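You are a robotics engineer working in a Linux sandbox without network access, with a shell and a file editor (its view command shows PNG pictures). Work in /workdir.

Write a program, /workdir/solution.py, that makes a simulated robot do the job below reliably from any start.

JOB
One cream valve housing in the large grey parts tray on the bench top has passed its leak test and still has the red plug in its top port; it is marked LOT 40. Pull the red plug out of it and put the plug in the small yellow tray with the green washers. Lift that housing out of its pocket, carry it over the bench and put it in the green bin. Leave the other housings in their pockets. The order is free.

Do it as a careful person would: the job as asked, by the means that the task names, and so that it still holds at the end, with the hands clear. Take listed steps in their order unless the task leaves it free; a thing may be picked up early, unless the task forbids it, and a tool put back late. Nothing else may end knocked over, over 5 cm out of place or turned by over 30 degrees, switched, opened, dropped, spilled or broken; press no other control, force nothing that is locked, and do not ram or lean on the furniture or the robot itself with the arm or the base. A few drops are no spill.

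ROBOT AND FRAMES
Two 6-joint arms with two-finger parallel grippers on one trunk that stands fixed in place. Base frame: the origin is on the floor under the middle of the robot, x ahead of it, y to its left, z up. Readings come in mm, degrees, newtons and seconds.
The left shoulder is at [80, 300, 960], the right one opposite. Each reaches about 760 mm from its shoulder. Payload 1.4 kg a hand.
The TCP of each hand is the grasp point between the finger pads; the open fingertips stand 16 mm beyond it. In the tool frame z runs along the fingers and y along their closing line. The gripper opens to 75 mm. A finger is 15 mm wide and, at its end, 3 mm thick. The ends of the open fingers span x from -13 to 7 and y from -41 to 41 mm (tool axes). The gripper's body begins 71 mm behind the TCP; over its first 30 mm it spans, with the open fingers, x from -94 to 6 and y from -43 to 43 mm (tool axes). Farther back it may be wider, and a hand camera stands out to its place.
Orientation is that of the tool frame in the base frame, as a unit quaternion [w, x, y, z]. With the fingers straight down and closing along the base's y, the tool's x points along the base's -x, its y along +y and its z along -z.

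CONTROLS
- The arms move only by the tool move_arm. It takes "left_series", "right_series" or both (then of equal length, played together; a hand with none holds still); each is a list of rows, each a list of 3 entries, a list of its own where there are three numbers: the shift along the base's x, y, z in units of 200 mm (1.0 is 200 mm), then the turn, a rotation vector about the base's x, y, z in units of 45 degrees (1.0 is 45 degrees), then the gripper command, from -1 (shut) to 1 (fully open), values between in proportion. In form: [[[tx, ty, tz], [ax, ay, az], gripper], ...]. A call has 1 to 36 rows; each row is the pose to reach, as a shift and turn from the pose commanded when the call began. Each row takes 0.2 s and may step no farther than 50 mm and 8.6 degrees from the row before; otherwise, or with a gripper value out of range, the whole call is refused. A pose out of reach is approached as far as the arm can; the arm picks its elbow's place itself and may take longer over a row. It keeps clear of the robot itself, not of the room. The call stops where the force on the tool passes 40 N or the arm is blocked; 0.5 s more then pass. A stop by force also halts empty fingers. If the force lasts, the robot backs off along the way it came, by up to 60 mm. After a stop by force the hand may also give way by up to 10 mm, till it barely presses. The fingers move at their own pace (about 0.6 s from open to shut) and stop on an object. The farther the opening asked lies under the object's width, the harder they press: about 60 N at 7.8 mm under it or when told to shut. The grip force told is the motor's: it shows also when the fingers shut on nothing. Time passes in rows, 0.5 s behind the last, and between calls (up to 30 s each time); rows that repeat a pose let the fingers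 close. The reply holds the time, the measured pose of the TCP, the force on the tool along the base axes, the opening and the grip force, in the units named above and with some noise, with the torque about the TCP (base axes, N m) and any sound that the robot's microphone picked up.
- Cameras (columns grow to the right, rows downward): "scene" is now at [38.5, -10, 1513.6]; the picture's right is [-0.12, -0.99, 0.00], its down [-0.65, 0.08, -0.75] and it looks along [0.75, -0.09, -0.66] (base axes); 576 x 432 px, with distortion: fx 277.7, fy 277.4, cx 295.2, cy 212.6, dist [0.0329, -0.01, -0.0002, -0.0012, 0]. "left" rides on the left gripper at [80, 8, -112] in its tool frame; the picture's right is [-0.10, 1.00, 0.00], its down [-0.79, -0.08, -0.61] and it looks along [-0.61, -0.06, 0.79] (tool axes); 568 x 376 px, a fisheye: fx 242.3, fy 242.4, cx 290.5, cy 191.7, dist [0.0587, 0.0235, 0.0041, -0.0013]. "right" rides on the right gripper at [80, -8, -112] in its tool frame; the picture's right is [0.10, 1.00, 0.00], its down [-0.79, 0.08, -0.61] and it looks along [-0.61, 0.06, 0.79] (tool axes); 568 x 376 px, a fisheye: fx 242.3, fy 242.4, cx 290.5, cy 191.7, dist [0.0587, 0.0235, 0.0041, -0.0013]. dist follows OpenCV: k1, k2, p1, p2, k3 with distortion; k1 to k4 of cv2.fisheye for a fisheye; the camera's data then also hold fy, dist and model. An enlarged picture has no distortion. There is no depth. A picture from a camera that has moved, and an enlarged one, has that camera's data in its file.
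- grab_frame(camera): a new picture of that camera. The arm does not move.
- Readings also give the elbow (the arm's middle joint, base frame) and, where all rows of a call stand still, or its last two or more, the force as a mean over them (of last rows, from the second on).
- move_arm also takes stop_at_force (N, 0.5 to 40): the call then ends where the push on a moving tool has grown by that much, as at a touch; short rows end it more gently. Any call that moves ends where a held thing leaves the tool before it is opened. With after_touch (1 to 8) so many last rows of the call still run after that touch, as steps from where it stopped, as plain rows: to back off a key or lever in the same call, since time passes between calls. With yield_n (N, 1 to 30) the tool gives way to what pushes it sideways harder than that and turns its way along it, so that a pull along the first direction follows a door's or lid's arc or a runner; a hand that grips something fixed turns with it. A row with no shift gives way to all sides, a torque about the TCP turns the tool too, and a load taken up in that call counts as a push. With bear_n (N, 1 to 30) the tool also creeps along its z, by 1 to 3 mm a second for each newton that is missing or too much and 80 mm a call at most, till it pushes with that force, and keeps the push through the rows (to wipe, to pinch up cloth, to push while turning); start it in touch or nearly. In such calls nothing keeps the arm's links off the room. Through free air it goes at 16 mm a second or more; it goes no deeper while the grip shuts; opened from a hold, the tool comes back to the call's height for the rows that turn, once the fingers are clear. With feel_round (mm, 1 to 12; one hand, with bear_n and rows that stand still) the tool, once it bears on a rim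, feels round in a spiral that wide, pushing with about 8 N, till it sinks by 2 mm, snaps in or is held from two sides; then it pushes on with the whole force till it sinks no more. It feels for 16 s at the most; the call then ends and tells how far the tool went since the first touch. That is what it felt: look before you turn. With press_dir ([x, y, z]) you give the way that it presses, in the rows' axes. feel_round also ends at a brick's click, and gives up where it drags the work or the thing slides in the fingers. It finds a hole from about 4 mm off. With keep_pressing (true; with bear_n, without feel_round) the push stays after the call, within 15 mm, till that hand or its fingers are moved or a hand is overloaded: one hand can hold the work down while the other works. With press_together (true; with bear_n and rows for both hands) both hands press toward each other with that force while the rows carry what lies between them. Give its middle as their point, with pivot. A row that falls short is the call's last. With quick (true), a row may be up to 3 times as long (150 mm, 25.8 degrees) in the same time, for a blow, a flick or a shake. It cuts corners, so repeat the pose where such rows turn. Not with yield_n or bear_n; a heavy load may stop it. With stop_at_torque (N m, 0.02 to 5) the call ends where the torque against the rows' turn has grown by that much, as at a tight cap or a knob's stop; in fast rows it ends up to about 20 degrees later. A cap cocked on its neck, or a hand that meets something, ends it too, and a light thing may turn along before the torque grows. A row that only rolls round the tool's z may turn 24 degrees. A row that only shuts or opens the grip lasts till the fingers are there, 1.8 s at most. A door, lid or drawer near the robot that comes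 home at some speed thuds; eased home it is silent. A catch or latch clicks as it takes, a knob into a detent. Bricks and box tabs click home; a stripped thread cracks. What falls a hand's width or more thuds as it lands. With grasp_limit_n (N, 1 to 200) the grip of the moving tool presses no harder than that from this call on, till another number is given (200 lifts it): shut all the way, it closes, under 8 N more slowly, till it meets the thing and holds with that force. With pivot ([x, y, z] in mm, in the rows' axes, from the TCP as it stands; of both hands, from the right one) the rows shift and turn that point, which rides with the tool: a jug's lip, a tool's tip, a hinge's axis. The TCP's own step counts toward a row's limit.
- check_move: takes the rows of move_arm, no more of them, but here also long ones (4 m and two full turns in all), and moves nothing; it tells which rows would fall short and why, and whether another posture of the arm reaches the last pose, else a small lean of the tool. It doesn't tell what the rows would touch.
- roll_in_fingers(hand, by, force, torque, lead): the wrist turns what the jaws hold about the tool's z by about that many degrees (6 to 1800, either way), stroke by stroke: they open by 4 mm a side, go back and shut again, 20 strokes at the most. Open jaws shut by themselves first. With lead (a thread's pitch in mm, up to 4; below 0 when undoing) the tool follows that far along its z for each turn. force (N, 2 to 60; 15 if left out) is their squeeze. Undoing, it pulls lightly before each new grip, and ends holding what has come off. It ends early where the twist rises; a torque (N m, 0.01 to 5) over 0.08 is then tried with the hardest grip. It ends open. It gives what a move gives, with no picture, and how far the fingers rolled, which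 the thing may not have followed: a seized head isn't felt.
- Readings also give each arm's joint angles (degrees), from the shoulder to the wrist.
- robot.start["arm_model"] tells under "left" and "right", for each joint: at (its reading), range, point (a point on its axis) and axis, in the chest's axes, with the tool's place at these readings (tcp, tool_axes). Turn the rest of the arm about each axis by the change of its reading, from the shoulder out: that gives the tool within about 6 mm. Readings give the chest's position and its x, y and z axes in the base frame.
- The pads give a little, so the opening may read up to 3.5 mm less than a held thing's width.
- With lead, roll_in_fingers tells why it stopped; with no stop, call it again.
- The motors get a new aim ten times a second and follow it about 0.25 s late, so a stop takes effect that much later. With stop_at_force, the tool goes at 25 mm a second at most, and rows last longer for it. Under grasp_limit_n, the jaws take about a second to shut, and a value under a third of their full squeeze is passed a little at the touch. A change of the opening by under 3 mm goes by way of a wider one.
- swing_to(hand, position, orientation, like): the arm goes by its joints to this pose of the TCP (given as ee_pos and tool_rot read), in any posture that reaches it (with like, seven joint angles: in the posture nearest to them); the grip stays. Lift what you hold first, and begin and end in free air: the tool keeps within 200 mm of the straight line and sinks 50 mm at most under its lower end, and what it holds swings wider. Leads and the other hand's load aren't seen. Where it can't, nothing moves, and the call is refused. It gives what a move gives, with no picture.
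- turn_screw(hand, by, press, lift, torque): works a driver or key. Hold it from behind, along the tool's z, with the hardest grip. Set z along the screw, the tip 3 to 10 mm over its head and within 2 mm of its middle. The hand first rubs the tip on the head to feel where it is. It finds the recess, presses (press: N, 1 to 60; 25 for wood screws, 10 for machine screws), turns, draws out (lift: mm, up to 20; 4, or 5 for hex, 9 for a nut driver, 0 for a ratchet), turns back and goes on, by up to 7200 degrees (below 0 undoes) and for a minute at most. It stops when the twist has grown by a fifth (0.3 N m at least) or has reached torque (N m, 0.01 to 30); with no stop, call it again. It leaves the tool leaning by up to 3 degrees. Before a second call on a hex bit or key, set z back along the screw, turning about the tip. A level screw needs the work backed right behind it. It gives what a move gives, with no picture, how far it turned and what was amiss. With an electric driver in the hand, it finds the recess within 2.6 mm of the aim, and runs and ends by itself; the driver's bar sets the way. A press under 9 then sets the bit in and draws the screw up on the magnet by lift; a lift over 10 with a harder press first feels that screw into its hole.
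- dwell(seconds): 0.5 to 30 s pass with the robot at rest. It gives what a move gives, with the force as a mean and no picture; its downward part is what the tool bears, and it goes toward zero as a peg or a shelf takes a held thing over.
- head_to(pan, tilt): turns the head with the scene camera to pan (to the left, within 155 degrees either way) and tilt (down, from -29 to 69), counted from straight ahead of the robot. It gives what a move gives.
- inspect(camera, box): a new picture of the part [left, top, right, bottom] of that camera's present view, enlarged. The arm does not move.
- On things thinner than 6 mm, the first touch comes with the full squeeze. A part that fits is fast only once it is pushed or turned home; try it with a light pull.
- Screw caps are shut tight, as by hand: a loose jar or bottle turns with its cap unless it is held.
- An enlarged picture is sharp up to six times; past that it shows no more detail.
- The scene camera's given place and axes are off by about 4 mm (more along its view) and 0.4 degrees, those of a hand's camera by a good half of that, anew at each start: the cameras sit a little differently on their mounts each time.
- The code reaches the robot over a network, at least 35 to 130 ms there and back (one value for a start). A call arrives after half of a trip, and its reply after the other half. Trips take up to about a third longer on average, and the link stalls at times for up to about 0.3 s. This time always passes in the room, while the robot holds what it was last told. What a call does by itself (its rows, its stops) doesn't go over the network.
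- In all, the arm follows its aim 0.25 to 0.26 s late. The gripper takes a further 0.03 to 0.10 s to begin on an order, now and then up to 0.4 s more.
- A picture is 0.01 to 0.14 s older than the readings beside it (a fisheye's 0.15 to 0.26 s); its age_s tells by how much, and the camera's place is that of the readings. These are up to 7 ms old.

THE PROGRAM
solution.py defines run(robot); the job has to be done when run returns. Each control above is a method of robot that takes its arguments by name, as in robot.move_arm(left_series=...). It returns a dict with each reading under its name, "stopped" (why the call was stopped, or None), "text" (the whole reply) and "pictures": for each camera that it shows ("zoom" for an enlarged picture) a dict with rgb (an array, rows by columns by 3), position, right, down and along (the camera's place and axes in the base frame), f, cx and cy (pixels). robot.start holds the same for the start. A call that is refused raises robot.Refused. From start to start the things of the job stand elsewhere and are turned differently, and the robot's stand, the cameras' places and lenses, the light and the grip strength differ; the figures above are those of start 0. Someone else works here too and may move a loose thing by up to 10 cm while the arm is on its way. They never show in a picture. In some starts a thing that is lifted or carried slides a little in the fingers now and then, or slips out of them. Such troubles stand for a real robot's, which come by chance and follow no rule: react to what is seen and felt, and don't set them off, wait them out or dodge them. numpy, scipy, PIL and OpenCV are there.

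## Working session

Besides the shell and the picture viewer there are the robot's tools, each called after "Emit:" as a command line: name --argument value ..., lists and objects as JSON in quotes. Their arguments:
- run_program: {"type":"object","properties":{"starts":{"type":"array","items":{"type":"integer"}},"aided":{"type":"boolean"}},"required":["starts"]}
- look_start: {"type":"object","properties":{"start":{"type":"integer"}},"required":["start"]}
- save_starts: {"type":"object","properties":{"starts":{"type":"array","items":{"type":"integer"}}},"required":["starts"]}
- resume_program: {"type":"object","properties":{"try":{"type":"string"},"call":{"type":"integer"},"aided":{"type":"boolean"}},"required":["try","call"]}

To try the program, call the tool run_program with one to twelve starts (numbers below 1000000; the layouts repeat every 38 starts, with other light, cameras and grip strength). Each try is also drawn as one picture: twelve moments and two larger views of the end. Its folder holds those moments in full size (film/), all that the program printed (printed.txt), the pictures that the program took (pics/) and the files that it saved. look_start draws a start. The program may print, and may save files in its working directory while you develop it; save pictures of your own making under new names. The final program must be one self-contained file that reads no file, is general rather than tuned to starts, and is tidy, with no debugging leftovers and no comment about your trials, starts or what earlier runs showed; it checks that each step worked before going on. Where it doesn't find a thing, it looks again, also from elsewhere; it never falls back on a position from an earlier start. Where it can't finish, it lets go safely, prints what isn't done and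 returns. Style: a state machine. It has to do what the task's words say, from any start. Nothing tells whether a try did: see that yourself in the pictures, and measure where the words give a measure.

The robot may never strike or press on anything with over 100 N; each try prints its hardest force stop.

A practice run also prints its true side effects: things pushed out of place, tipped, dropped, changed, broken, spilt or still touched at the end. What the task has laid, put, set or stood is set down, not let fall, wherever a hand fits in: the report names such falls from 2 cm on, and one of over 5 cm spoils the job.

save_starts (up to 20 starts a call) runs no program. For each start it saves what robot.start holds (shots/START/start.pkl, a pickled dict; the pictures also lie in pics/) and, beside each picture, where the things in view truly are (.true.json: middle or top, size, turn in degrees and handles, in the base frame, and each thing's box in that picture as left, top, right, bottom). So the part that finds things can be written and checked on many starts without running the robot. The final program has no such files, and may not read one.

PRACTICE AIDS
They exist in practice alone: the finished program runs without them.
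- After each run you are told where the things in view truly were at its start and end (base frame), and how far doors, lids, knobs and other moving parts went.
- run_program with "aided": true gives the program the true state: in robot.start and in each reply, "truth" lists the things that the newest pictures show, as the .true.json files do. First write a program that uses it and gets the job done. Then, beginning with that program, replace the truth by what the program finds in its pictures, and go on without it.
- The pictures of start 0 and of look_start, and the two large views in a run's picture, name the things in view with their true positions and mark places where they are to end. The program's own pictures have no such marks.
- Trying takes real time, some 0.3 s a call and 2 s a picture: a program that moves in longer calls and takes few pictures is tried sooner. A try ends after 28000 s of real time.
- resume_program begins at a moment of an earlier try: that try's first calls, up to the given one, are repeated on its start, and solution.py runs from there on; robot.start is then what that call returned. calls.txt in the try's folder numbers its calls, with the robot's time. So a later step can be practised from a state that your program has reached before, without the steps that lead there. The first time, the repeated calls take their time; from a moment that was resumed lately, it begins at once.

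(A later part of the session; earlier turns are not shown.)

Emit:
run_program --starts '[1062,1063,1064,1065,1066,1067,1068,1069,1070,1071,1072,1073]'

```text
start 1062: the program ran to its end; ended at 180 s after 174 calls; force stops 0; side effects: none; picture: runs/039_start1062/film.png
truly, at the start (base frame, mm): valve housing middle [576.0, 163.0, 960.0], turned 0.0 degrees; red port plug middle [571.0, 163.0, 993.0], turned 0.0 degrees; yellow small parts tray middle [567.0, -35.0, 912.0], turned 112.0 degrees; green parts bin middle [564.0, -266.0, 962.0], turned -14.0 degrees; valve housing middle [576.0, 373.0, 960.0], turned 0.0 degrees; parts tray middle [625.0, 320.0, 911.0], turned 90.0 degrees; valve housing middle [576.0, 478.0, 960.0], turned 0.0 degrees; top tool drawer middle [617.0, 82.0, 762.0], slid to 0.0 (shut 0.0, open 400.0); top spares drawer middle [617.0, -363.0, 762.0], slid to 0.0 (shut 0.0, open 400.0); fibre sealing washer middle [537.0, -12.0, 905.0], turned 112.0 degrees; fibre sealing washer middle [559.0, -71.0, 905.0], turned 112.0 degrees; fibre sealing washer middle [540.0, -14.0, 908.0], turned 112.0 degrees; fibre sealing washer middle [577.0, 1.0, 905.0], turned 112.0 degrees; fibre sealing washer middle [595.0, -57.0, 908.0], turned 112.0 degrees; fibre sealing washer middle [576.0, -36.0, 905.0], turned 112.0 degrees; second tool drawer middle [611.0, 82.0, 589.0], slid to 0.0 (shut 0.0, open 400.0)
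truly, at the end (base frame, mm): valve housing middle [580.0, -270.0, 955.0], turned -125.0 degrees; red port plug middle [559.0, -26.0, 918.0], turned -110.0 degrees; yellow small parts tray middle [567.0, -35.0, 912.0], turned 112.0 degrees; green parts bin middle [564.0, -266.0, 962.0], turned -14.0 degrees; valve housing middle [575.0, 478.0, 960.0], turned 0.0 degrees; valve housing middle [575.0, 373.0, 960.0], turned 0.0 degrees; parts tray middle [624.0, 320.0, 911.0], turned 90.0 degrees
truly, parts that move: top tool drawer slides from 0 (shut) to 400 (open) mm: 0 at the start, 0 to 0 on the way, 0 at the end; top spares drawer slides from 0 (shut) to 400 (open) mm: 0 at the start, 0 to 0 on the way, 0 at the end; second tool drawer slides from 0 (shut) to 400 (open) mm: 0 at the start, 0 to 0 on the way, 0 at the end; second spares drawer slides from 0 (shut) to 400 (open) mm: 0 at the start, 0 to 0 on the way, 0 at the end; parts scale tare button slides from 0 (shut) to 2 (open) mm: -0 at the start, -0 to -0 on the way, -0 at the end
Done: plug in the tray, housing in the bin

start 1063: the program ran to its end; ended at 160 s after 150 calls; force stops 0; side effects: none; picture: runs/039_start1063/film.png
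truly, at the start (base frame, mm): valve housing middle [526.0, 163.0, 960.0], turned 0.0 degrees; red port plug middle [521.0, 163.0, 993.0], turned 0.0 degrees; yellow small parts tray middle [478.0, -12.0, 912.0], turned 85.0 degrees; green parts bin middle [560.0, -231.0, 962.0], turned -170.0 degrees; valve housing middle [526.0, 373.0, 960.0], turned 0.0 degrees; parts tray middle [575.0, 320.0, 911.0], turned 90.0 degrees; top spares drawer middle [567.0, -363.0, 762.0], slid to 0.0 (shut 0.0, open 400.0); valve housing middle [526.0, 478.0, 960.0], turned 0.0 degrees; fibre sealing washer middle [455.0, -40.0, 905.0], turned 85.0 degrees; fibre sealing washer middle [493.0, -44.0, 908.0], turned 85.0 degrees; fibre sealing washer middle [463.0, 19.0, 908.0], turned 85.0 degrees; fibre sealing washer middle [486.0, -17.0, 905.0], turned 85.0 degrees; fibre sealing washer middle [503.0, 15.0, 905.0], turned 85.0 degrees; top tool drawer middle [567.0, 82.0, 762.0], slid to 0.0 (shut 0.0, open 400.0); second spares drawer middle [561.0, -363.0, 589.0], slid to 0.0 (shut 0.0, open 400.0); rubber stamp middle [700.0, -385.0, 939.0], turned -90.0 degrees
truly, at the end (base frame, mm): valve housing middle [603.0, -236.0, 956.0], turned -82.0 degrees; red port plug middle [478.0, -15.0, 920.0], turned -26.0 degrees; yellow small parts tray middle [478.0, -12.0, 912.0], turned 85.0 degrees; green parts bin middle [560.0, -231.0, 962.0], turned -170.0 degrees; valve housing middle [526.0, 478.0, 960.0], turned 0.0 degrees; valve housing middle [526.0, 373.0, 960.0], turned 0.0 degrees; parts tray middle [575.0, 320.0, 911.0], turned 90.0 degrees
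truly, parts that move: top spares drawer slides from 0 (shut) to 400 (open) mm: 0 at the start, 0 to 0 on the way, 0 at the end; top tool drawer slides from 0 (shut) to 400 (open) mm: 0 at the start, 0 to 0 on the way, 0 at the end; second spares drawer slides from 0 (shut) to 400 (open) mm: 0 at the start, 0 to 0 on the way, 0 at the end; parts scale tare button slides from 0 (shut) to 2 (open) mm: -0 at the start, -0 to -0 on the way, -0 at the end; second tool drawer slides from 0 (shut) to 400 (open) mm: 0 at the start, 0 to 0 on the way, 0 at the end
Done: plug in the tray, housing in the bin

start 1064: the program ran to its end; ended at 179 s after 174 calls; force stops 0; side effects: none; picture: runs/039_start1064/film.png
truly, at the start (base frame, mm): valve housing middle [526.0, 163.0, 960.0], turned 0.0 degrees; red port plug middle [521.0, 163.0, 993.0], turned 0.0 degrees; yellow small parts tray middle [555.0, -14.0, 912.0], turned -42.0 degrees; green parts bin middle [535.0, -275.0, 962.0], turned 8.0 degrees; valve housing middle [526.0, 373.0, 960.0], turned 0.0 degrees; parts tray middle [575.0, 320.0, 911.0], turned 90.0 degrees; valve housing middle [526.0, 478.0, 960.0], turned 0.0 degrees; top spares drawer middle [567.0, -363.0, 762.0], slid to 0.0 (shut 0.0, open 400.0); fibre sealing washer middle [561.0, -51.0, 905.0], turned -42.0 degrees; top tool drawer middle [567.0, 82.0, 762.0], slid to 0.0 (shut 0.0, open 400.0); fibre sealing washer middle [520.0, -7.0, 908.0], turned -42.0 degrees; fibre sealing washer middle [547.0, 22.0, 905.0], turned -42.0 degrees; fibre sealing washer middle [547.0, -17.0, 905.0], turned -42.0 degrees; second spares drawer middle [561.0, -363.0, 589.0], slid to 0.0 (shut 0.0, open 400.0); fibre sealing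 washer middle [589.0, -22.0, 908.0], turned -42.0 degrees; rubber stamp middle [700.0, -385.0, 939.0], turned -90.0 degrees
truly, at the end (base frame, mm): valve housing middle [549.0, -272.0, 955.0], turned -109.0 degrees; red port plug middle [565.0, -20.0, 919.0], turned -99.0 degrees; yellow small parts tray middle [555.0, -14.0, 912.0], turned -42.0 degrees; green parts bin middle [535.0, -275.0, 962.0], turned 8.0 degrees; valve housing middle [526.0, 478.0, 960.0], turned 0.0 degrees; valve housing middle [526.0, 373.0, 960.0], turned 0.0 degrees; parts tray middle [575.0, 320.0, 911.0], turned 90.0 degrees
truly, parts that move: top spares drawer slides from 0 (shut) to 400 (open) mm: 0 at the start, 0 to 0 on the way, 0 at the end; top tool drawer slides from 0 (shut) to 400 (open) mm: 0 at the start, 0 to 0 on the way, 0 at the end; second spares drawer slides from 0 (shut) to 400 (open) mm: 0 at the start, 0 to 0 on the way, 0 at the end; parts scale tare button slides from 0 (shut) to 2 (open) mm: -0 at the start, -0 to -0 on the way, -0 at the end; second tool drawer slides from 0 (shut) to 400 (open) mm: 0 at the start, 0 to 0 on the way, 0 at the end
Done: plug in the tray, housing in the bin

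start 1065: the program ran to its end; ended at 178 s after 155 calls; force stops 0; side effects: none; picture: runs/039_start1065/film.png
truly, at the start (base frame, mm): valve housing middle [526.0, 263.0, 960.0], turned 0.0 degrees; red port plug middle [521.0, 263.0, 993.0], turned 0.0 degrees; yellow small parts tray middle [527.0, 40.0, 912.0], turned 2.0 degrees; green parts bin middle [524.0, -227.0, 962.0], turned -91.0 degrees; valve housing middle [526.0, 473.0, 960.0], turned 0.0 degrees; top spares drawer middle [567.0, -263.0, 762.0], slid to 0.0 (shut 0.0, open 400.0); parts tray middle [575.0, 420.0, 911.0], turned 90.0 degrees; fibre sealing washer middle [496.0, 60.0, 905.0], turned 2.0 degrees; top tool drawer middle [567.0, 182.0, 762.0], slid to 0.0 (shut 0.0, open 400.0); fibre sealing washer middle [497.0, 21.0, 908.0], turned 2.0 degrees; fibre sealing washer middle [523.0, 32.0, 905.0], turned 2.0 degrees; fibre sealing washer middle [556.0, 58.0, 908.0], turned 2.0 degrees; valve housing middle [526.0, 578.0, 960.0], turned 0.0 degrees; fibre sealing washer middle [557.0, 18.0, 905.0], turned 2.0 degrees; second spares drawer middle [561.0, -263.0, 589.0], slid to 0.0 (shut 0.0, open 400.0); second tool drawer middle [561.0, 182.0, 589.0], slid to 0.0 (shut 0.0, open 400.0)
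truly, at the end (base frame, mm): valve housing middle [537.0, -227.0, 955.0], turned 178.0 degrees; red port plug middle [524.0, 41.0, 919.0], turned -54.0 degrees; yellow small parts tray middle [527.0, 40.0, 912.0], turned 2.0 degrees; green parts bin middle [524.0, -227.0, 962.0], turned -91.0 degrees; valve housing middle [526.0, 473.0, 960.0], turned 0.0 degrees; valve housing middle [526.0, 578.0, 960.0], turned 0.0 degrees; parts tray middle [575.0, 420.0, 911.0], turned 90.0 degrees
truly, parts that move: top spares drawer slides from 0 (shut) to 400 (open) mm: 0 at the start, 0 to 0 on the way, 0 at the end; top tool drawer slides from 0 (shut) to 400 (open) mm: 0 at the start, 0 to 0 on the way, 0 at the end; second spares drawer slides from 0 (shut) to 400 (open) mm: 0 at the start, 0 to 0 on the way, 0 at the end; second tool drawer slides from 0 (shut) to 400 (open) mm: 0 at the start, 0 to 0 on the way, 0 at the end
Done: plug in the tray, housing in the bin

start 1066: the program ran to its end; ended at 160 s after 154 calls; force stops 0; side effects: none; picture: runs/039_start1066/film.png
truly, at the start (base frame, mm): valve housing middle [476.0, 113.0, 960.0], turned 0.0 degrees; red port plug middle [471.0, 113.0, 993.0], turned 0.0 degrees; yellow small parts tray middle [557.0, -93.0, 912.0], turned 92.0 degrees; green parts bin middle [448.0, -339.0, 962.0], turned -140.0 degrees; valve housing middle [476.0, 323.0, 960.0], turned 0.0 degrees; valve housing middle [476.0, 428.0, 960.0], turned 0.0 degrees; parts tray middle [525.0, 270.0, 911.0], turned 90.0 degrees; top spares drawer middle [517.0, -413.0, 762.0], slid to 0.0 (shut 0.0, open 400.0); rubber stamp middle [650.0, -435.0, 939.0], turned -90.0 degrees; top tool drawer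 middle [517.0, 32.0, 762.0], slid to 0.0 (shut 0.0, open 400.0); fibre sealing washer middle [539.0, -64.0, 908.0], turned 92.0 degrees
truly, at the end (base frame, mm): valve housing middle [455.0, -340.0, 955.0], turned 130.0 degrees; red port plug middle [558.0, -87.0, 920.0], turned -128.0 degrees; yellow small parts tray middle [557.0, -93.0, 912.0], turned 92.0 degrees; green parts bin middle [448.0, -339.0, 962.0], turned -140.0 degrees; valve housing middle [476.0, 428.0, 960.0], turned 0.0 degrees; valve housing middle [476.0, 323.0, 960.0], turned 0.0 degrees; parts tray middle [525.0, 270.0, 911.0], turned 90.0 degrees; rubber stamp middle [650.0, -435.0, 939.0], turned -90.0 degrees; top spares drawer middle [517.0, -413.0, 762.0], slid to 0.0 (shut 0.0, open 400.0)
truly, parts that move: top spares drawer slides from 0 (shut) to 400 (open) mm: 0 at the start, 0 to 0 on the way, 0 at the end; top tool drawer slides from 0 (shut) to 400 (open) mm: 0 at the start, 0 to 0 on the way, 0 at the end; second tool drawer slides from 0 (shut) to 400 (open) mm: 0 at the start, 0 to 0 on the way, 0 at the end; parts scale tare button slides from 0 (shut) to 2 (open) mm: -0 at the start, -0 to -0 on the way, -0 at the end
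Done: plug in the tray, housing in the bin

start 1067: the program ran to its end; ended at 191 s after 177 calls; force stops 0; side effects: none; picture: runs/039_start1067/film.png
truly, at the start (base frame, mm): valve housing middle [476.0, 163.0, 960.0], turned 0.0 degrees; red port plug middle [471.0, 163.0, 993.0], turned 0.0 degrees; yellow small parts tray middle [479.0, 5.0, 912.0], turned -11.0 degrees; green parts bin middle [482.0, -191.0, 962.0], turned -92.0 degrees; valve housing middle [476.0, 373.0, 960.0], turned 0.0 degrees; parts tray middle [525.0, 320.0, 911.0], turned 90.0 degrees; top spares drawer middle [517.0, -363.0, 762.0], slid to 0.0 (shut 0.0, open 400.0); valve housing middle [476.0, 478.0, 960.0], turned 0.0 degrees; fibre sealing washer middle [454.0, 31.0, 905.0], turned -11.0 degrees; top tool drawer middle [517.0, 82.0, 762.0], slid to 0.0 (shut 0.0, open 400.0); fibre sealing washer middle [445.0, -7.0, 908.0], turned -11.0 degrees; fibre sealing washer middle [474.0, -2.0, 905.0], turned -11.0 degrees; fibre sealing washer middle [512.0, 16.0, 908.0], turned -11.0 degrees; rubber stamp middle [650.0, -385.0, 939.0], turned -90.0 degrees; second spares drawer middle [511.0, -363.0, 589.0], slid to 0.0 (shut 0.0, open 400.0); fibre sealing washer middle [503.0, -23.0, 905.0], turned -11.0 degrees
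truly, at the end (base frame, mm): valve housing middle [492.0, -190.0, 956.0], turned 178.0 degrees; red port plug middle [473.0, 11.0, 920.0], turned -98.0 degrees; yellow small parts tray middle [479.0, 5.0, 912.0], turned -11.0 degrees; green parts bin middle [482.0, -191.0, 962.0], turned -92.0 degrees; valve housing middle [476.0, 478.0, 960.0], turned 0.0 degrees; valve housing middle [475.0, 373.0, 960.0], turned 0.0 degrees; parts tray middle [525.0, 320.0, 911.0], turned 90.0 degrees; rubber stamp middle [650.0, -385.0, 939.0], turned -90.0 degrees; ink pad middle [695.0, -520.0, 908.0], turned -90.0 degrees; top spares drawer middle [517.0, -363.0, 762.0], slid to 0.0 (shut 0.0, open 400.0)
truly, parts that move: top spares drawer slides from 0 (shut) to 400 (open) mm: 0 at the start, 0 to 0 on the way, 0 at the end; top tool drawer slides from 0 (shut) to 400 (open) mm: 0 at the start, 0 to 0 on the way, 0 at the end; second spares drawer slides from 0 (shut) to 400 (open) mm: 0 at the start, 0 to 0 on the way, 0 at the end; second tool drawer slides from 0 (shut) to 400 (open) mm: 0 at the start, 0 to 0 on the way, 0 at the end
pick_housing: the housing slipped out of the left hand
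Done: plug in the tray, housing in the bin

start 1068: the program ran to its end; ended at 154 s after 144 calls; force stops 0; side effects: none; picture: runs/039_start1068/film.png
truly, at the start (base frame, mm): valve housing middle [526.0, 213.0, 960.0], turned 0.0 degrees; red port plug middle [521.0, 213.0, 993.0], turned 0.0 degrees; yellow small parts tray middle [609.0, 27.0, 912.0], turned -107.0 degrees; green parts bin middle [561.0, -194.0, 962.0], turned 88.0 degrees; valve housing middle [526.0, 423.0, 960.0], turned 0.0 degrees; parts tray middle [575.0, 370.0, 911.0], turned 90.0 degrees; top spares drawer middle [567.0, -313.0, 762.0], slid to 0.0 (shut 0.0, open 400.0); valve housing middle [526.0, 528.0, 960.0], turned 0.0 degrees; top tool drawer middle [567.0, 132.0, 762.0], slid to 0.0 (shut 0.0, open 400.0); fibre sealing washer middle [601.0, 62.0, 908.0], turned -107.0 degrees; second spares drawer middle [561.0, -313.0, 589.0], slid to 0.0 (shut 0.0, open 400.0); rubber stamp middle [700.0, -335.0, 939.0], turned -90.0 degrees; fibre sealing washer middle [603.0, 33.0, 905.0], turned -107.0 degrees; fibre sealing washer middle [638.0, 49.0, 905.0], turned -107.0 degrees; second tool drawer middle [561.0, 132.0, 589.0], slid to 0.0 (shut 0.0, open 400.0); fibre sealing washer middle [616.0, -7.0, 908.0], turned -107.0 degrees
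truly, at the end (base frame, mm): valve housing middle [579.0, -197.0, 955.0], turned 179.0 degrees; red port plug middle [604.0, 25.0, 920.0], turned -107.0 degrees; yellow small parts tray middle [609.0, 27.0, 912.0], turned -107.0 degrees; green parts bin middle [561.0, -194.0, 962.0], turned 89.0 degrees; valve housing middle [526.0, 528.0, 960.0], turned 0.0 degrees; valve housing middle [526.0, 423.0, 960.0], turned 0.0 degrees; parts tray middle [575.0, 370.0, 911.0], turned 90.0 degrees
truly, parts that move: top spares drawer slides from 0 (shut) to 400 (open) mm: 0 at the start, 0 to 0 on the way, 0 at the end; top tool drawer slides from 0 (shut) to 400 (open) mm: 0 at the start, 0 to 0 on the way, 0 at the end; second spares drawer slides from 0 (shut) to 400 (open) mm: 0 at the start, 0 to 0 on the way, 0 at the end; second tool drawer slides from 0 (shut) to 400 (open) mm: 0 at the start, 0 to 0 on the way, 0 at the end; parts scale tare button slides from 0 (shut) to 2 (open) mm: -0 at the start, -0 to -0 on the way, -0 at the end
Done: plug in the tray, housing in the bin

start 1069: the program ran to its end; ended at 174 s after 158 calls; force stops 0; side effects: none; picture: runs/039_start1069/film.png
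truly, at the start (base frame, mm): valve housing middle [576.0, 213.0, 960.0], turned 0.0 degrees; red port plug middle [571.0, 213.0, 993.0], turned 0.0 degrees; yellow small parts tray middle [618.0, -16.0, 912.0], turned -93.0 degrees; green parts bin middle [566.0, -257.0, 962.0], turned -176.0 degrees; valve housing middle [576.0, 423.0, 960.0], turned 0.0 degrees; parts tray middle [625.0, 370.0, 911.0], turned 90.0 degrees; valve housing middle [576.0, 528.0, 960.0], turned 0.0 degrees; top tool drawer middle [617.0, 132.0, 762.0], slid to 0.0 (shut 0.0, open 400.0); top spares drawer middle [617.0, -313.0, 762.0], slid to 0.0 (shut 0.0, open 400.0); fibre sealing washer middle [602.0, 16.0, 908.0], turned -93.0 degrees; fibre sealing washer middle [641.0, 13.0, 905.0], turned -93.0 degrees; fibre sealing washer middle [610.0, -12.0, 905.0], turned -93.0 degrees; fibre sealing washer middle [594.0, -44.0, 905.0], turned -93.0 degrees; second tool drawer middle [611.0, 132.0, 589.0], slid to 0.0 (shut 0.0, open 400.0); fibre sealing washer middle [633.0, -47.0, 908.0], turned -93.0 degrees; second spares drawer middle [611.0, -313.0, 589.0], slid to 0.0 (shut 0.0, open 400.0)
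truly, at the end (base frame, mm): valve housing middle [568.0, -224.0, 956.0], turned -119.0 degrees; red port plug middle [622.0, -2.0, 920.0], turned -95.0 degrees; yellow small parts tray middle [618.0, -16.0, 912.0], turned -93.0 degrees; green parts bin middle [558.0, -259.0, 962.0], turned -178.0 degrees; valve housing middle [576.0, 528.0, 960.0], turned 0.0 degrees; valve housing middle [576.0, 423.0, 960.0], turned 0.0 degrees; parts tray middle [625.0, 370.0, 911.0], turned 90.0 degrees
truly, parts that move: top tool drawer slides from 0 (shut) to 400 (open) mm: 0 at the start, 0 to 0 on the way, 0 at the end; top spares drawer slides from 0 (shut) to 400 (open) mm: 0 at the start, 0 to 0 on the way, 0 at the end; second tool drawer slides from 0 (shut) to 400 (open) mm: 0 at the start, 0 to 0 on the way, 0 at the end; second spares drawer slides from 0 (shut) to 400 (open) mm: 0 at the start, 0 to 0 on the way, 0 at the end; parts scale tare button slides from 0 (shut) to 2 (open) mm: -0 at the start, -0 to -0 on the way, -0 at the end
Done: plug in the tray, housing in the bin

start 1070: the program ran to its end; ended at 174 s after 167 calls; force stops 0; side effects: none; picture: runs/039_start1070/film.png
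truly, at the start (base frame, mm): valve housing middle [576.0, 163.0, 960.0], turned 0.0 degrees; red port plug middle [571.0, 163.0, 993.0], turned 0.0 degrees; yellow small parts tray middle [558.0, -61.0, 912.0], turned -81.0 degrees; green parts bin middle [514.0, -285.0, 962.0], turned 176.0 degrees; valve housing middle [576.0, 373.0, 960.0], turned 0.0 degrees; valve housing middle [576.0, 478.0, 960.0], turned 0.0 degrees; parts tray middle [625.0, 320.0, 911.0], turned 90.0 degrees; fibre sealing washer middle [535.0, -33.0, 908.0], turned -81.0 degrees; fibre sealing washer middle [574.0, -28.0, 905.0], turned -81.0 degrees
truly, at the end (base frame, mm): valve housing middle [525.0, -282.0, 955.0], turned -116.0 degrees; red port plug middle [560.0, -71.0, 919.0], turned -117.0 degrees; yellow small parts tray middle [558.0, -61.0, 912.0], turned -81.0 degrees; green parts bin middle [514.0, -285.0, 962.0], turned 175.0 degrees; valve housing middle [575.0, 478.0, 960.0], turned 0.0 degrees; valve housing middle [575.0, 373.0, 960.0], turned 0.0 degrees; parts tray middle [624.0, 320.0, 911.0], turned 90.0 degrees
truly, parts that move: top tool drawer slides from 0 (shut) to 400 (open) mm: 0 at the start, 0 to 0 on the way, 0 at the end; second tool drawer slides from 0 (shut) to 400 (open) mm: 0 at the start, 0 to 0 on the way, 0 at the end; parts scale tare button slides from 0 (shut) to 2 (open) mm: -0 at the start, -0 to -0 on the way, -0 at the end; top spares drawer slides from 0 (shut) to 400 (open) mm: 0 at the start, 0 to 0 on the way, 0 at the end
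Done: plug in the tray, housing in the bin

start 1071: the program ran to its end; ended at 196 s after 177 calls; force stops 0; side effects: none; picture: runs/039_start1071/film.png
truly, at the start (base frame, mm): valve housing middle [526.0, 263.0, 960.0], turned 0.0 degrees; red port plug middle [521.0, 263.0, 993.0], turned 0.0 degrees; yellow small parts tray middle [481.0, 15.0, 912.0], turned 174.0 degrees; green parts bin middle [512.0, -216.0, 962.0], turned -132.0 degrees; valve housing middle [526.0, 473.0, 960.0], turned 0.0 degrees; top spares drawer middle [567.0, -263.0, 762.0], slid to 0.0 (shut 0.0, open 400.0); parts tray middle [575.0, 420.0, 911.0], turned 90.0 degrees; fibre sealing washer middle [455.0, 41.0, 905.0], turned 174.0 degrees; top tool drawer middle [567.0, 182.0, 762.0], slid to 0.0 (shut 0.0, open 400.0); fibre sealing washer middle [486.0, 23.0, 905.0], turned 174.0 degrees; fibre sealing washer middle [446.0, 0.0, 905.0], turned 174.0 degrees; fibre sealing washer middle [449.0, 1.0, 908.0], turned 174.0 degrees; fibre sealing washer middle [514.0, 29.0, 908.0], turned 174.0 degrees; fibre sealing washer middle [508.0, -9.0, 905.0], turned 174.0 degrees; valve housing middle [526.0, 578.0, 960.0], turned 0.0 degrees; second spares drawer middle [561.0, -263.0, 589.0], slid to 0.0 (shut 0.0, open 400.0)
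truly, at the end (base frame, mm): valve housing middle [523.0, -229.0, 956.0], turned 134.0 degrees; red port plug middle [469.0, 16.0, 919.0], turned -101.0 degrees; yellow small parts tray middle [481.0, 15.0, 912.0], turned 174.0 degrees; green parts bin middle [512.0, -216.0, 962.0], turned -132.0 degrees; valve housing middle [526.0, 473.0, 960.0], turned 0.0 degrees; valve housing middle [526.0, 578.0, 960.0], turned 0.0 degrees; parts tray middle [575.0, 420.0, 911.0], turned 90.0 degrees
truly, parts that move: top spares drawer slides from 0 (shut) to 400 (open) mm: 0 at the start, 0 to 0 on the way, 0 at the end; top tool drawer slides from 0 (shut) to 400 (open) mm: 0 at the start, 0 to 0 on the way, 0 at the end; second spares drawer slides from 0 (shut) to 400 (open) mm: 0 at the start, 0 to 0 on the way, 0 at the end; second tool drawer slides from 0 (shut) to 400 (open) mm: 0 at the start, 0 to 0 on the way, 0 at the end; parts scale tare button slides from 0 (shut) to 2 (open) mm: -0 at the start, -0 to -0 on the way, -0 at the end
Done: plug in the tray, housing in the bin

start 1072: the program ran to its end; ended at 178 s after 163 calls; force stops 0; side effects: none; picture: runs/039_start1072/film.png
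truly, at the start (base frame, mm): valve housing middle [526.0, 213.0, 960.0], turned 0.0 degrees; red port plug middle [521.0, 213.0, 993.0], turned 0.0 degrees; yellow small parts tray middle [485.0, 24.0, 912.0], turned -62.0 degrees; green parts bin middle [553.0, -236.0, 962.0], turned 160.0 degrees; valve housing middle [526.0, 423.0, 960.0], turned 0.0 degrees; parts tray middle [575.0, 370.0, 911.0], turned 90.0 degrees; fibre sealing washer middle [478.0, -12.0, 905.0], turned -62.0 degrees; fibre sealing washer middle [451.0, 45.0, 905.0], turned -62.0 degrees; fibre sealing washer middle [455.0, 43.0, 908.0], turned -62.0 degrees; top spares drawer middle [567.0, -313.0, 762.0], slid to 0.0 (shut 0.0, open 400.0); fibre sealing washer middle [490.0, 60.0, 905.0], turned -62.0 degrees; fibre sealing washer middle [476.0, 24.0, 905.0], turned -62.0 degrees; valve housing middle [526.0, 528.0, 960.0], turned 0.0 degrees; fibre sealing washer middle [514.0, 5.0, 908.0], turned -62.0 degrees; top tool drawer middle [567.0, 132.0, 762.0], slid to 0.0 (shut 0.0, open 400.0); second spares drawer middle [561.0, -313.0, 589.0], slid to 0.0 (shut 0.0, open 400.0)
truly, at the end (base frame, mm): valve housing middle [561.0, -230.0, 955.0], turned -109.0 degrees; red port plug middle [482.0, 29.0, 920.0], turned -63.0 degrees; yellow small parts tray middle [485.0, 24.0, 912.0], turned -62.0 degrees; green parts bin middle [553.0, -236.0, 962.0], turned 160.0 degrees; valve housing middle [526.0, 528.0, 960.0], turned 0.0 degrees; valve housing middle [525.0, 423.0, 960.0], turned 0.0 degrees; parts tray middle [574.0, 370.0, 911.0], turned 90.0 degrees
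truly, parts that move: top spares drawer slides from 0 (shut) to 400 (open) mm: 0 at the start, 0 to 0 on the way, 0 at the end; top tool drawer slides from 0 (shut) to 400 (open) mm: 0 at the start, 0 to 0 on the way, 0 at the end; second spares drawer slides from 0 (shut) to 400 (open) mm: 0 at the start, 0 to 0 on the way, 0 at the end; second tool drawer slides from 0 (shut) to 400 (open) mm: 0 at the start, 0 to 0 on the way, 0 at the end; parts scale tare button slides from 0 (shut) to 2 (open) mm: -0 at the start, -0 to -0 on the way, -0 at the end
Done: plug in the tray, housing in the bin

start 1073: the program ran to its end; ended at 161 s after 150 calls; force stops 0; side effects: none; picture: runs/039_start1073/film.png
truly, at the start (base frame, mm): valve housing middle [476.0, 163.0, 960.0], turned 0.0 degrees; red port plug middle [471.0, 163.0, 993.0], turned 0.0 degrees; yellow small parts tray middle [489.0, -25.0, 912.0], turned -165.0 degrees; green parts bin middle [458.0, -287.0, 962.0], turned -133.0 degrees; valve housing middle [476.0, 373.0, 960.0], turned 0.0 degrees; parts tray middle [525.0, 320.0, 911.0], turned 90.0 degrees; valve housing middle [476.0, 478.0, 960.0], turned 0.0 degrees; fibre sealing washer middle [455.0, -10.0, 905.0], turned -165.0 degrees; fibre sealing washer middle [514.0, 0.0, 908.0], turned -165.0 degrees; fibre sealing washer middle [491.0, -16.0, 905.0], turned -165.0 degrees; fibre sealing washer middle [465.0, -49.0, 908.0], turned -165.0 degrees; top spares drawer middle [517.0, -363.0, 762.0], slid to 0.0 (shut 0.0, open 400.0); fibre sealing washer middle [462.0, -52.0, 905.0], turned -165.0 degrees; top tool drawer middle [517.0, 82.0, 762.0], slid to 0.0 (shut 0.0, open 400.0); fibre sealing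 washer middle [523.0, -37.0, 905.0], turned -165.0 degrees; rubber stamp middle [650.0, -385.0, 939.0], turned -90.0 degrees
truly, at the end (base frame, mm): valve housing middle [491.0, -295.0, 956.0], turned 163.0 degrees; red port plug middle [481.0, -29.0, 920.0], turned -47.0 degrees; yellow small parts tray middle [489.0, -25.0, 912.0], turned -165.0 degrees; green parts bin middle [463.0, -288.0, 962.0], turned -133.0 degrees; valve housing middle [476.0, 478.0, 960.0], turned 0.0 degrees; valve housing middle [476.0, 373.0, 960.0], turned 0.0 degrees; parts tray middle [525.0, 320.0, 911.0], turned 90.0 degrees; rubber stamp middle [650.0, -385.0, 939.0], turned -90.0 degrees
truly, parts that move: top spares drawer slides from 0 (shut) to 400 (open) mm: 0 at the start, 0 to 0 on the way, 0 at the end; top tool drawer slides from 0 (shut) to 400 (open) mm: 0 at the start, 0 to 0 on the way, 0 at the end; second tool drawer slides from 0 (shut) to 400 (open) mm: 0 at the start, 0 to 0 on the way, 0 at the end; parts scale tare button slides from 0 (shut) to 2 (open) mm: -0 at the start, -0 to -0 on the way, -0 at the end
Done: plug in the tray, housing in the bin
```

View /workdir/runs/039_start1067/film.png

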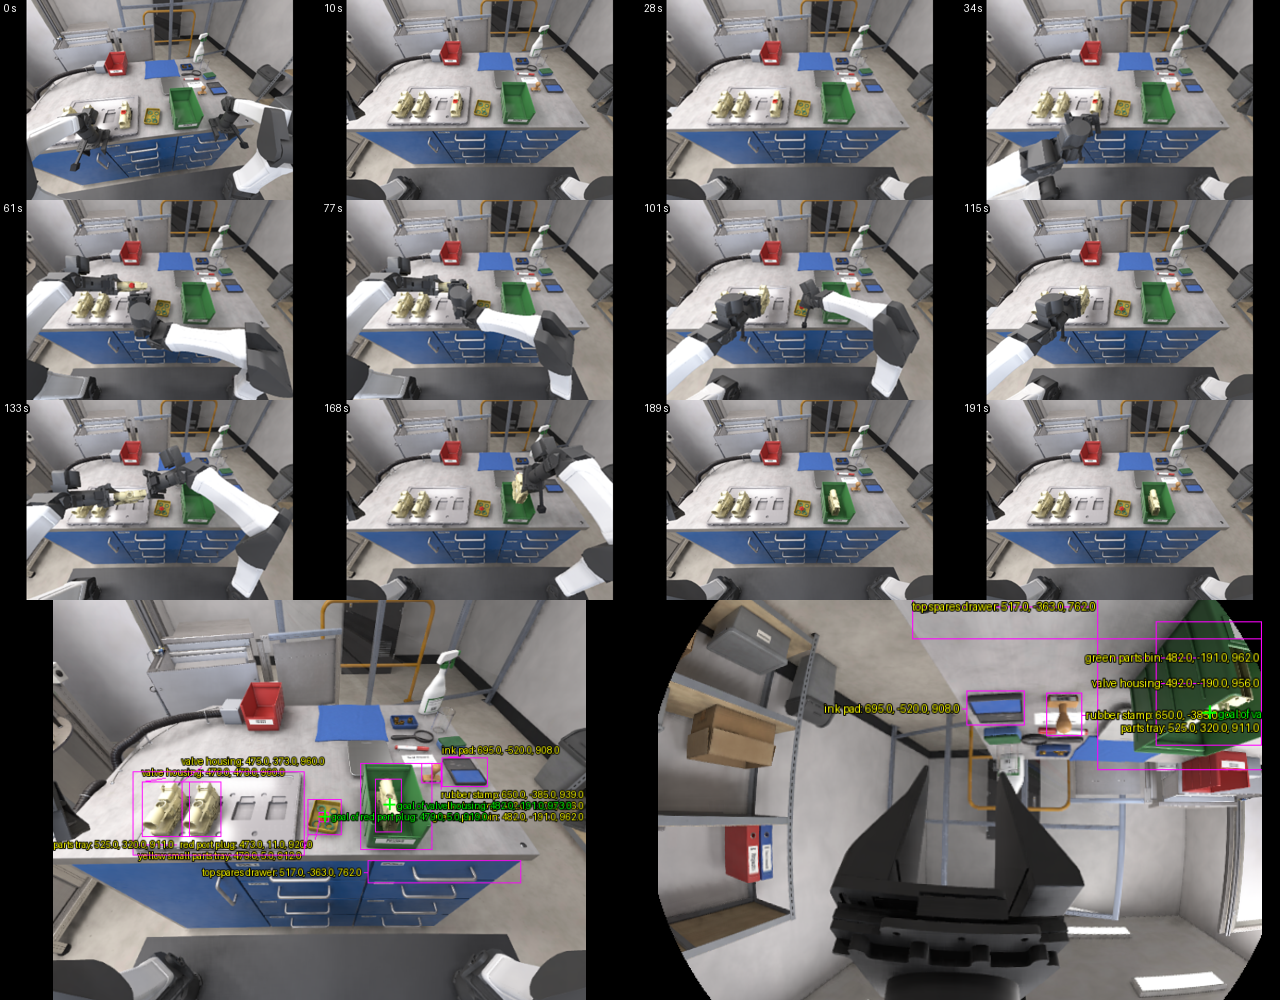

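View /workdir/runs/039_start1069/film.png

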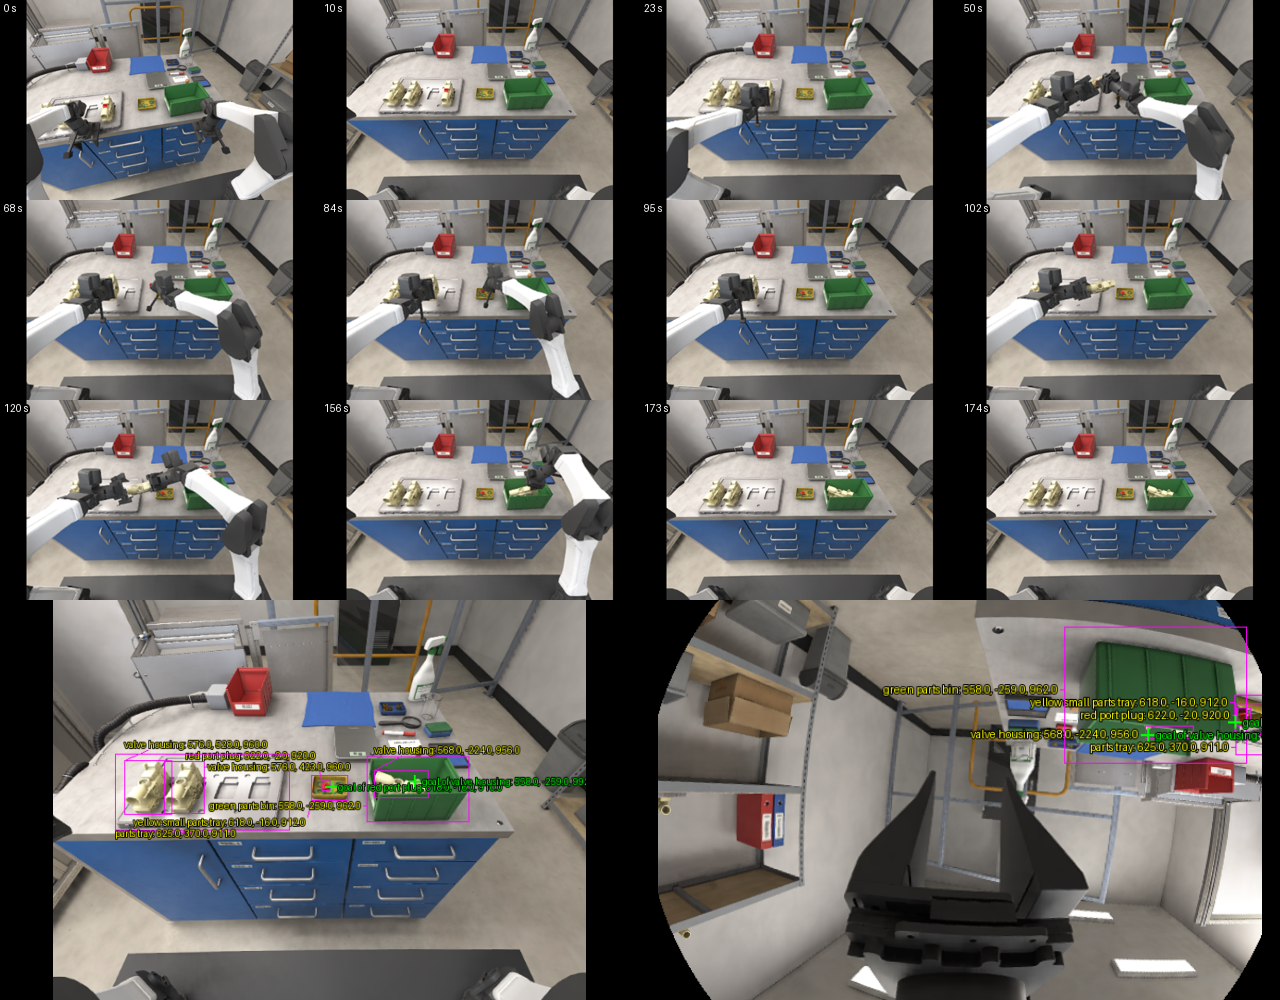

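```bash
cd /workdir; cut -c1-170 runs/039_start1067/calls.txt | sed -n 10,62p; ls runs/039_start1067/pics | head -80 | tr '\n' ' '; cat dev/sheet.py
```

```text
10 9.6 s grab_frame
11 9.7 s inspect
12 12.5 s move_arm
13 13.6 s dwell
14 13.7 s grab_frame
15 13.8 s inspect
16 16.2 s move_arm
17 17.3 s dwell
18 17.4 s inspect
19 19.6 s move_arm
20 20.5 s move_arm
21 21.9 s move_arm
22 24.2 s move_arm
23 25.6 s move_arm
24 28.0 s move_arm
25 28.1 s grab_frame
26 28.2 s inspect
27 28.5 s grab_frame
28 28.6 s inspect
29 29.1 s grab_frame
30 29.2 s inspect
31 29.4 s inspect
32 33.3 s move_arm
33 34.4 s dwell
34 34.4 s inspect
35 36.0 s move_arm
36 37.0 s dwell
37 37.1 s inspect
38 39.3 s move_arm
39 40.1 s move_arm
40 41.2 s dwell
41 41.3 s inspect
42 43.3 s move_arm
43 44.1 s move_arm
44 45.8 s move_arm
45 47.8 s move_arm
46 48.9 s dwell
47 49.0 s inspect
48 50.6 s dwell
49 50.7 s inspect
50 55.3 s move_arm
51 59.7 s move_arm
52 60.8 s dwell
53 60.9 s grab_frame
54 61.0 s inspect
55 62.6 s dwell
56 62.7 s inspect
57 64.2 s move_arm
58 65.0 s move_arm
59 66.1 s dwell
60 66.2 s inspect
61 68.0 s move_arm
62 69.1 s dwell
000_left.json 000_left.png 000_right.json 000_right.png 000_scene.json 000_scene.png 007_scene.json 007_scene.png 008_zoom.json 008_zoom.png 009_scene.json 009_scene.png 010_zoom.json 010_zoom.png 011_scene.json 011_scene.png 012_zoom.json 012_zoom.png 015_left.json 015_left.png 016_zoom.json 016_zoom.png 020_zoom.json 020_zoom.png 029_scene.json 029_scene.png 030_zoom.json 030_zoom.png 031_scene.json 031_scene.png 032_zoom.json 032_zoom.png 033_scene.json 033_scene.png 034_zoom.json 034_zoom.png 035_zoom.json 035_zoom.png 039_zoom.json 039_zoom.png 042_zoom.json 042_zoom.png 047_zoom.json 047_zoom.png 054_zoom.json 054_zoom.png 056_zoom.json 056_zoom.png 062_right.json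 062_right.png 063_zoom.json 063_zoom.png 065_zoom.json 065_zoom.png 070_zoom.json 070_zoom.png 073_zoom.json 073_zoom.png 089_zoom.json 089_zoom.png 094_zoom.json 094_zoom.png 096_zoom.json 096_zoom.png 101_zoom.json 101_zoom.png 105_zoom.json 105_zoom.png 109_zoom.json 109_zoom.png 111_zoom.json 111_zoom.png 122_scene.json 122_scene.png 123_zoom.json 123_zoom.png 124_scene.json 124_scene.png 125_zoom.json 125_zoom.png import sys,cv2,glob,numpy as np
run=glob.glob(f'/workdir/runs/{sys.argv[1]}*')[0]; ns=sys.argv[2:]
fs=[f'{run}/fit_{int(n):03d}.jpg' if n.isdigit() else glob.glob(f'{run}/{n}*')[-1] for n in ns] or sorted(glob.glob(run+'/fit_*.jpg'))
k=min(len(fs),4 if len(fs)>6 or len(fs)==4 else 3) if len(fs)<13 else 6; s=min(568,1560//k)
o=np.zeros((s*((len(fs)+k-1)//k),s*k,3),np.uint8)
for i,f in enumerate(fs):
    im=cv2.imread(f); r=s/max(im.shape[:2]); im=cv2.resize(im,None,fx=r,fy=r,interpolation=cv2.INTER_AREA)[:s,:s]
    o[i//k*s:i//k*s+im.shape[0],i%k*s:i%k*s+im.shape[1]]=im
cv2.imwrite('/workdir/pics/sheet.png',o)
```

```bash
cd /workdir && ls runs/039_start1069/pics/*.png | tail -16 | xargs -n1 basename | tr '\n' ' '; echo; ls runs/039_start1073/pics/*.png | tail -16 | xargs -n1 basename | tr '\n' ' '; echo; tail -42 runs/039_start1069/calls.txt | tr '\n' ';'; echo; python3 - <<'E'
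import cv2,glob,numpy as np
def tile(f,s=300):
    im=cv2.imread(f); r=s/max(im.shape[:2]); im=cv2.resize(im,None,fx=r,fy=r,interpolation=cv2.INTER_AREA)[:s,:s]
    o=np.zeros((s,s,3),np.uint8); o[:im.shape[0],:im.shape[1]]=im
    cv2.putText(o,f.split('start')[1].replace('/pics/',' '),(3,s-6),0,.45,(0,255,255),1); return o
rows=[]
rows.append([f'runs/039_start1067/pics/{n}_zoom.png' for n in ('012','020','034','035','039')])
for s in (1069,1073):
    fs=sorted(glob.glob(f'runs/039_start{s}/pics/*.png'))
    fs=[f for f in fs if 'scene' not in f]
    rows.append(fs[-8:-4]+[fs[-2]])
cv2.imwrite('pics/final_check.png',np.vstack([np.hstack([tile(f) for f in r]) for r in rows]))
E
```

```text
116_zoom.png 130_zoom.png 134_zoom.png 136_zoom.png 141_zoom.png 145_zoom.png 149_zoom.png 151_zoom.png 175_scene.png 176_zoom.png 177_scene.png 178_zoom.png 179_scene.png 180_zoom.png 181_scene.png 182_zoom.png 
111_zoom.png 122_zoom.png 127_zoom.png 129_zoom.png 133_zoom.png 137_zoom.png 142_zoom.png 144_zoom.png 166_scene.png 167_zoom.png 168_scene.png 169_zoom.png 170_scene.png 171_zoom.png 172_scene.png 173_zoom.png 
117 138.4 s move_arm;118 139.4 s move_arm;119 140.5 s dwell;120 140.6 s inspect;121 142.4 s move_arm;122 143.2 s move_arm;123 144.4 s dwell;124 144.5 s inspect;125 146.3 s move_arm;126 147.4 s dwell;127 147.5 s inspect;128 148.8 s dwell;129 148.9 s inspect;130 151.0 s move_arm;131 151.8 s move_arm;132 152.6 s move_arm;133 153.4 s move_arm;134 154.2 s move_arm;135 155.0 s move_arm;136 155.8 s move_arm;137 156.6 s move_arm;138 157.4 s move_arm;139 158.2 s move_arm;140 159.0 s move_arm;141 159.8 s move_arm;142 160.6 s move_arm;143 161.3 s move_arm;144 162.1 s move_arm;145 162.9 s move_arm;146 164.1 s move_arm;147 165.7 s move_arm;148 167.5 s move_arm;149 168.9 s move_arm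;150 172.5 s move_arm;151 172.6 s grab_frame;152 172.7 s inspect;153 173.0 s grab_frame;154 173.1 s inspect;155 173.5 s grab_frame;156 173.6 s inspect;157 173.8 s grab_frame;158 173.9 s inspect;
```

View /workdir/pics/final_check.png

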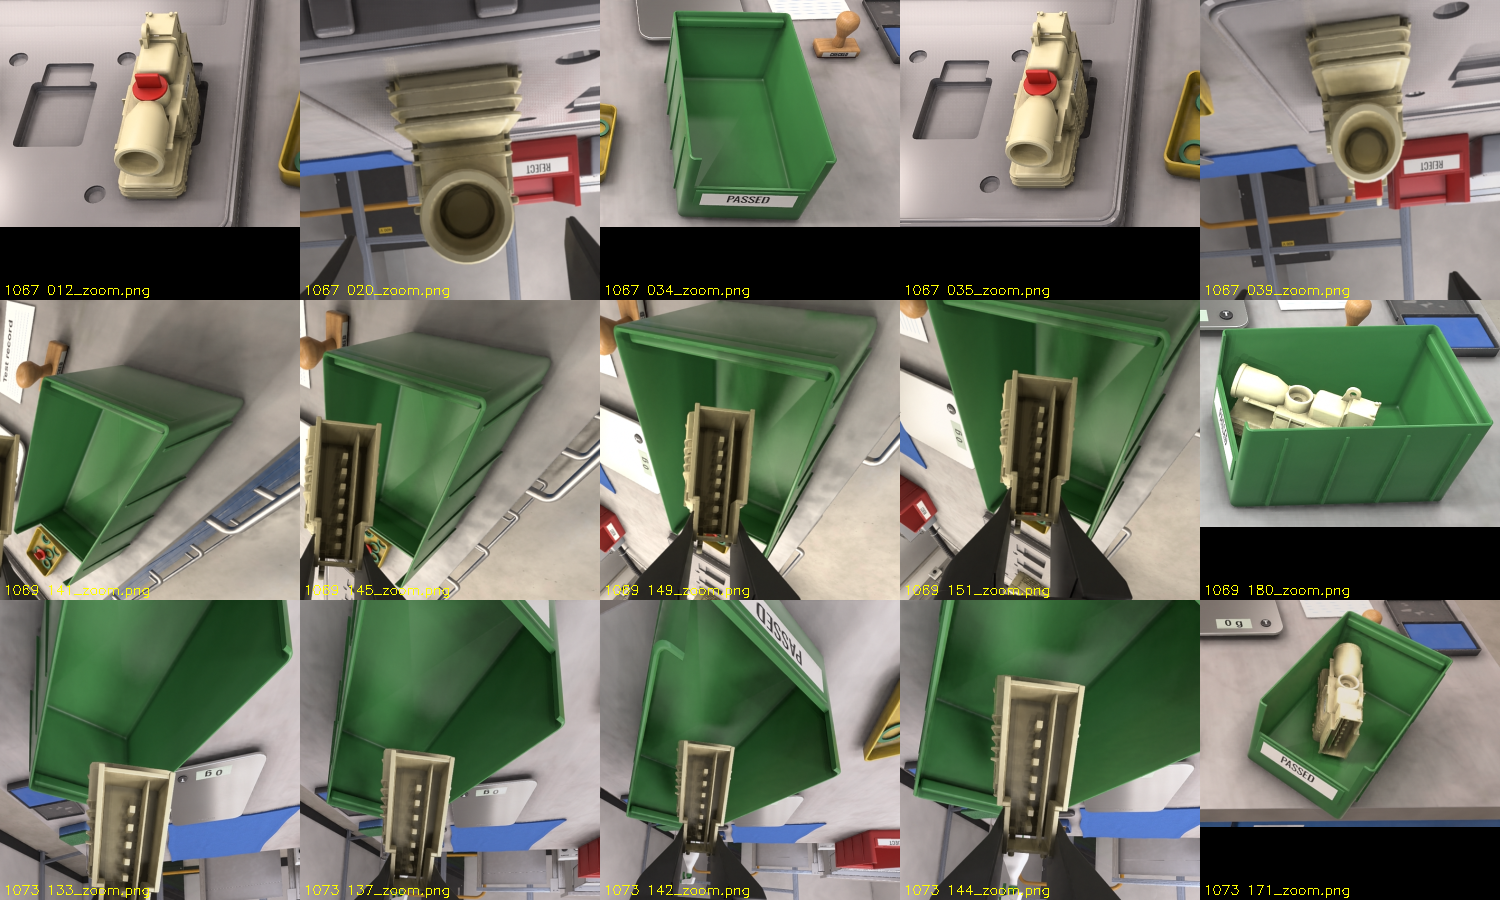

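```bash
cd /workdir && md5sum solution.py dev/final_v1.py && python3 -c "import ast;ast.parse(open('solution.py').read());print('parses')" && cat runs/039_start10*/printed.txt | sort | uniq -c
```

```text
df30e8986a7ad27a0a5f14160f312657  solution.py
df30e8986a7ad27a0a5f14160f312657  dev/final_v1.py
parses
     12 Done: plug in the tray, housing in the bin
      1 pick_housing: the housing slipped out of the left hand
```

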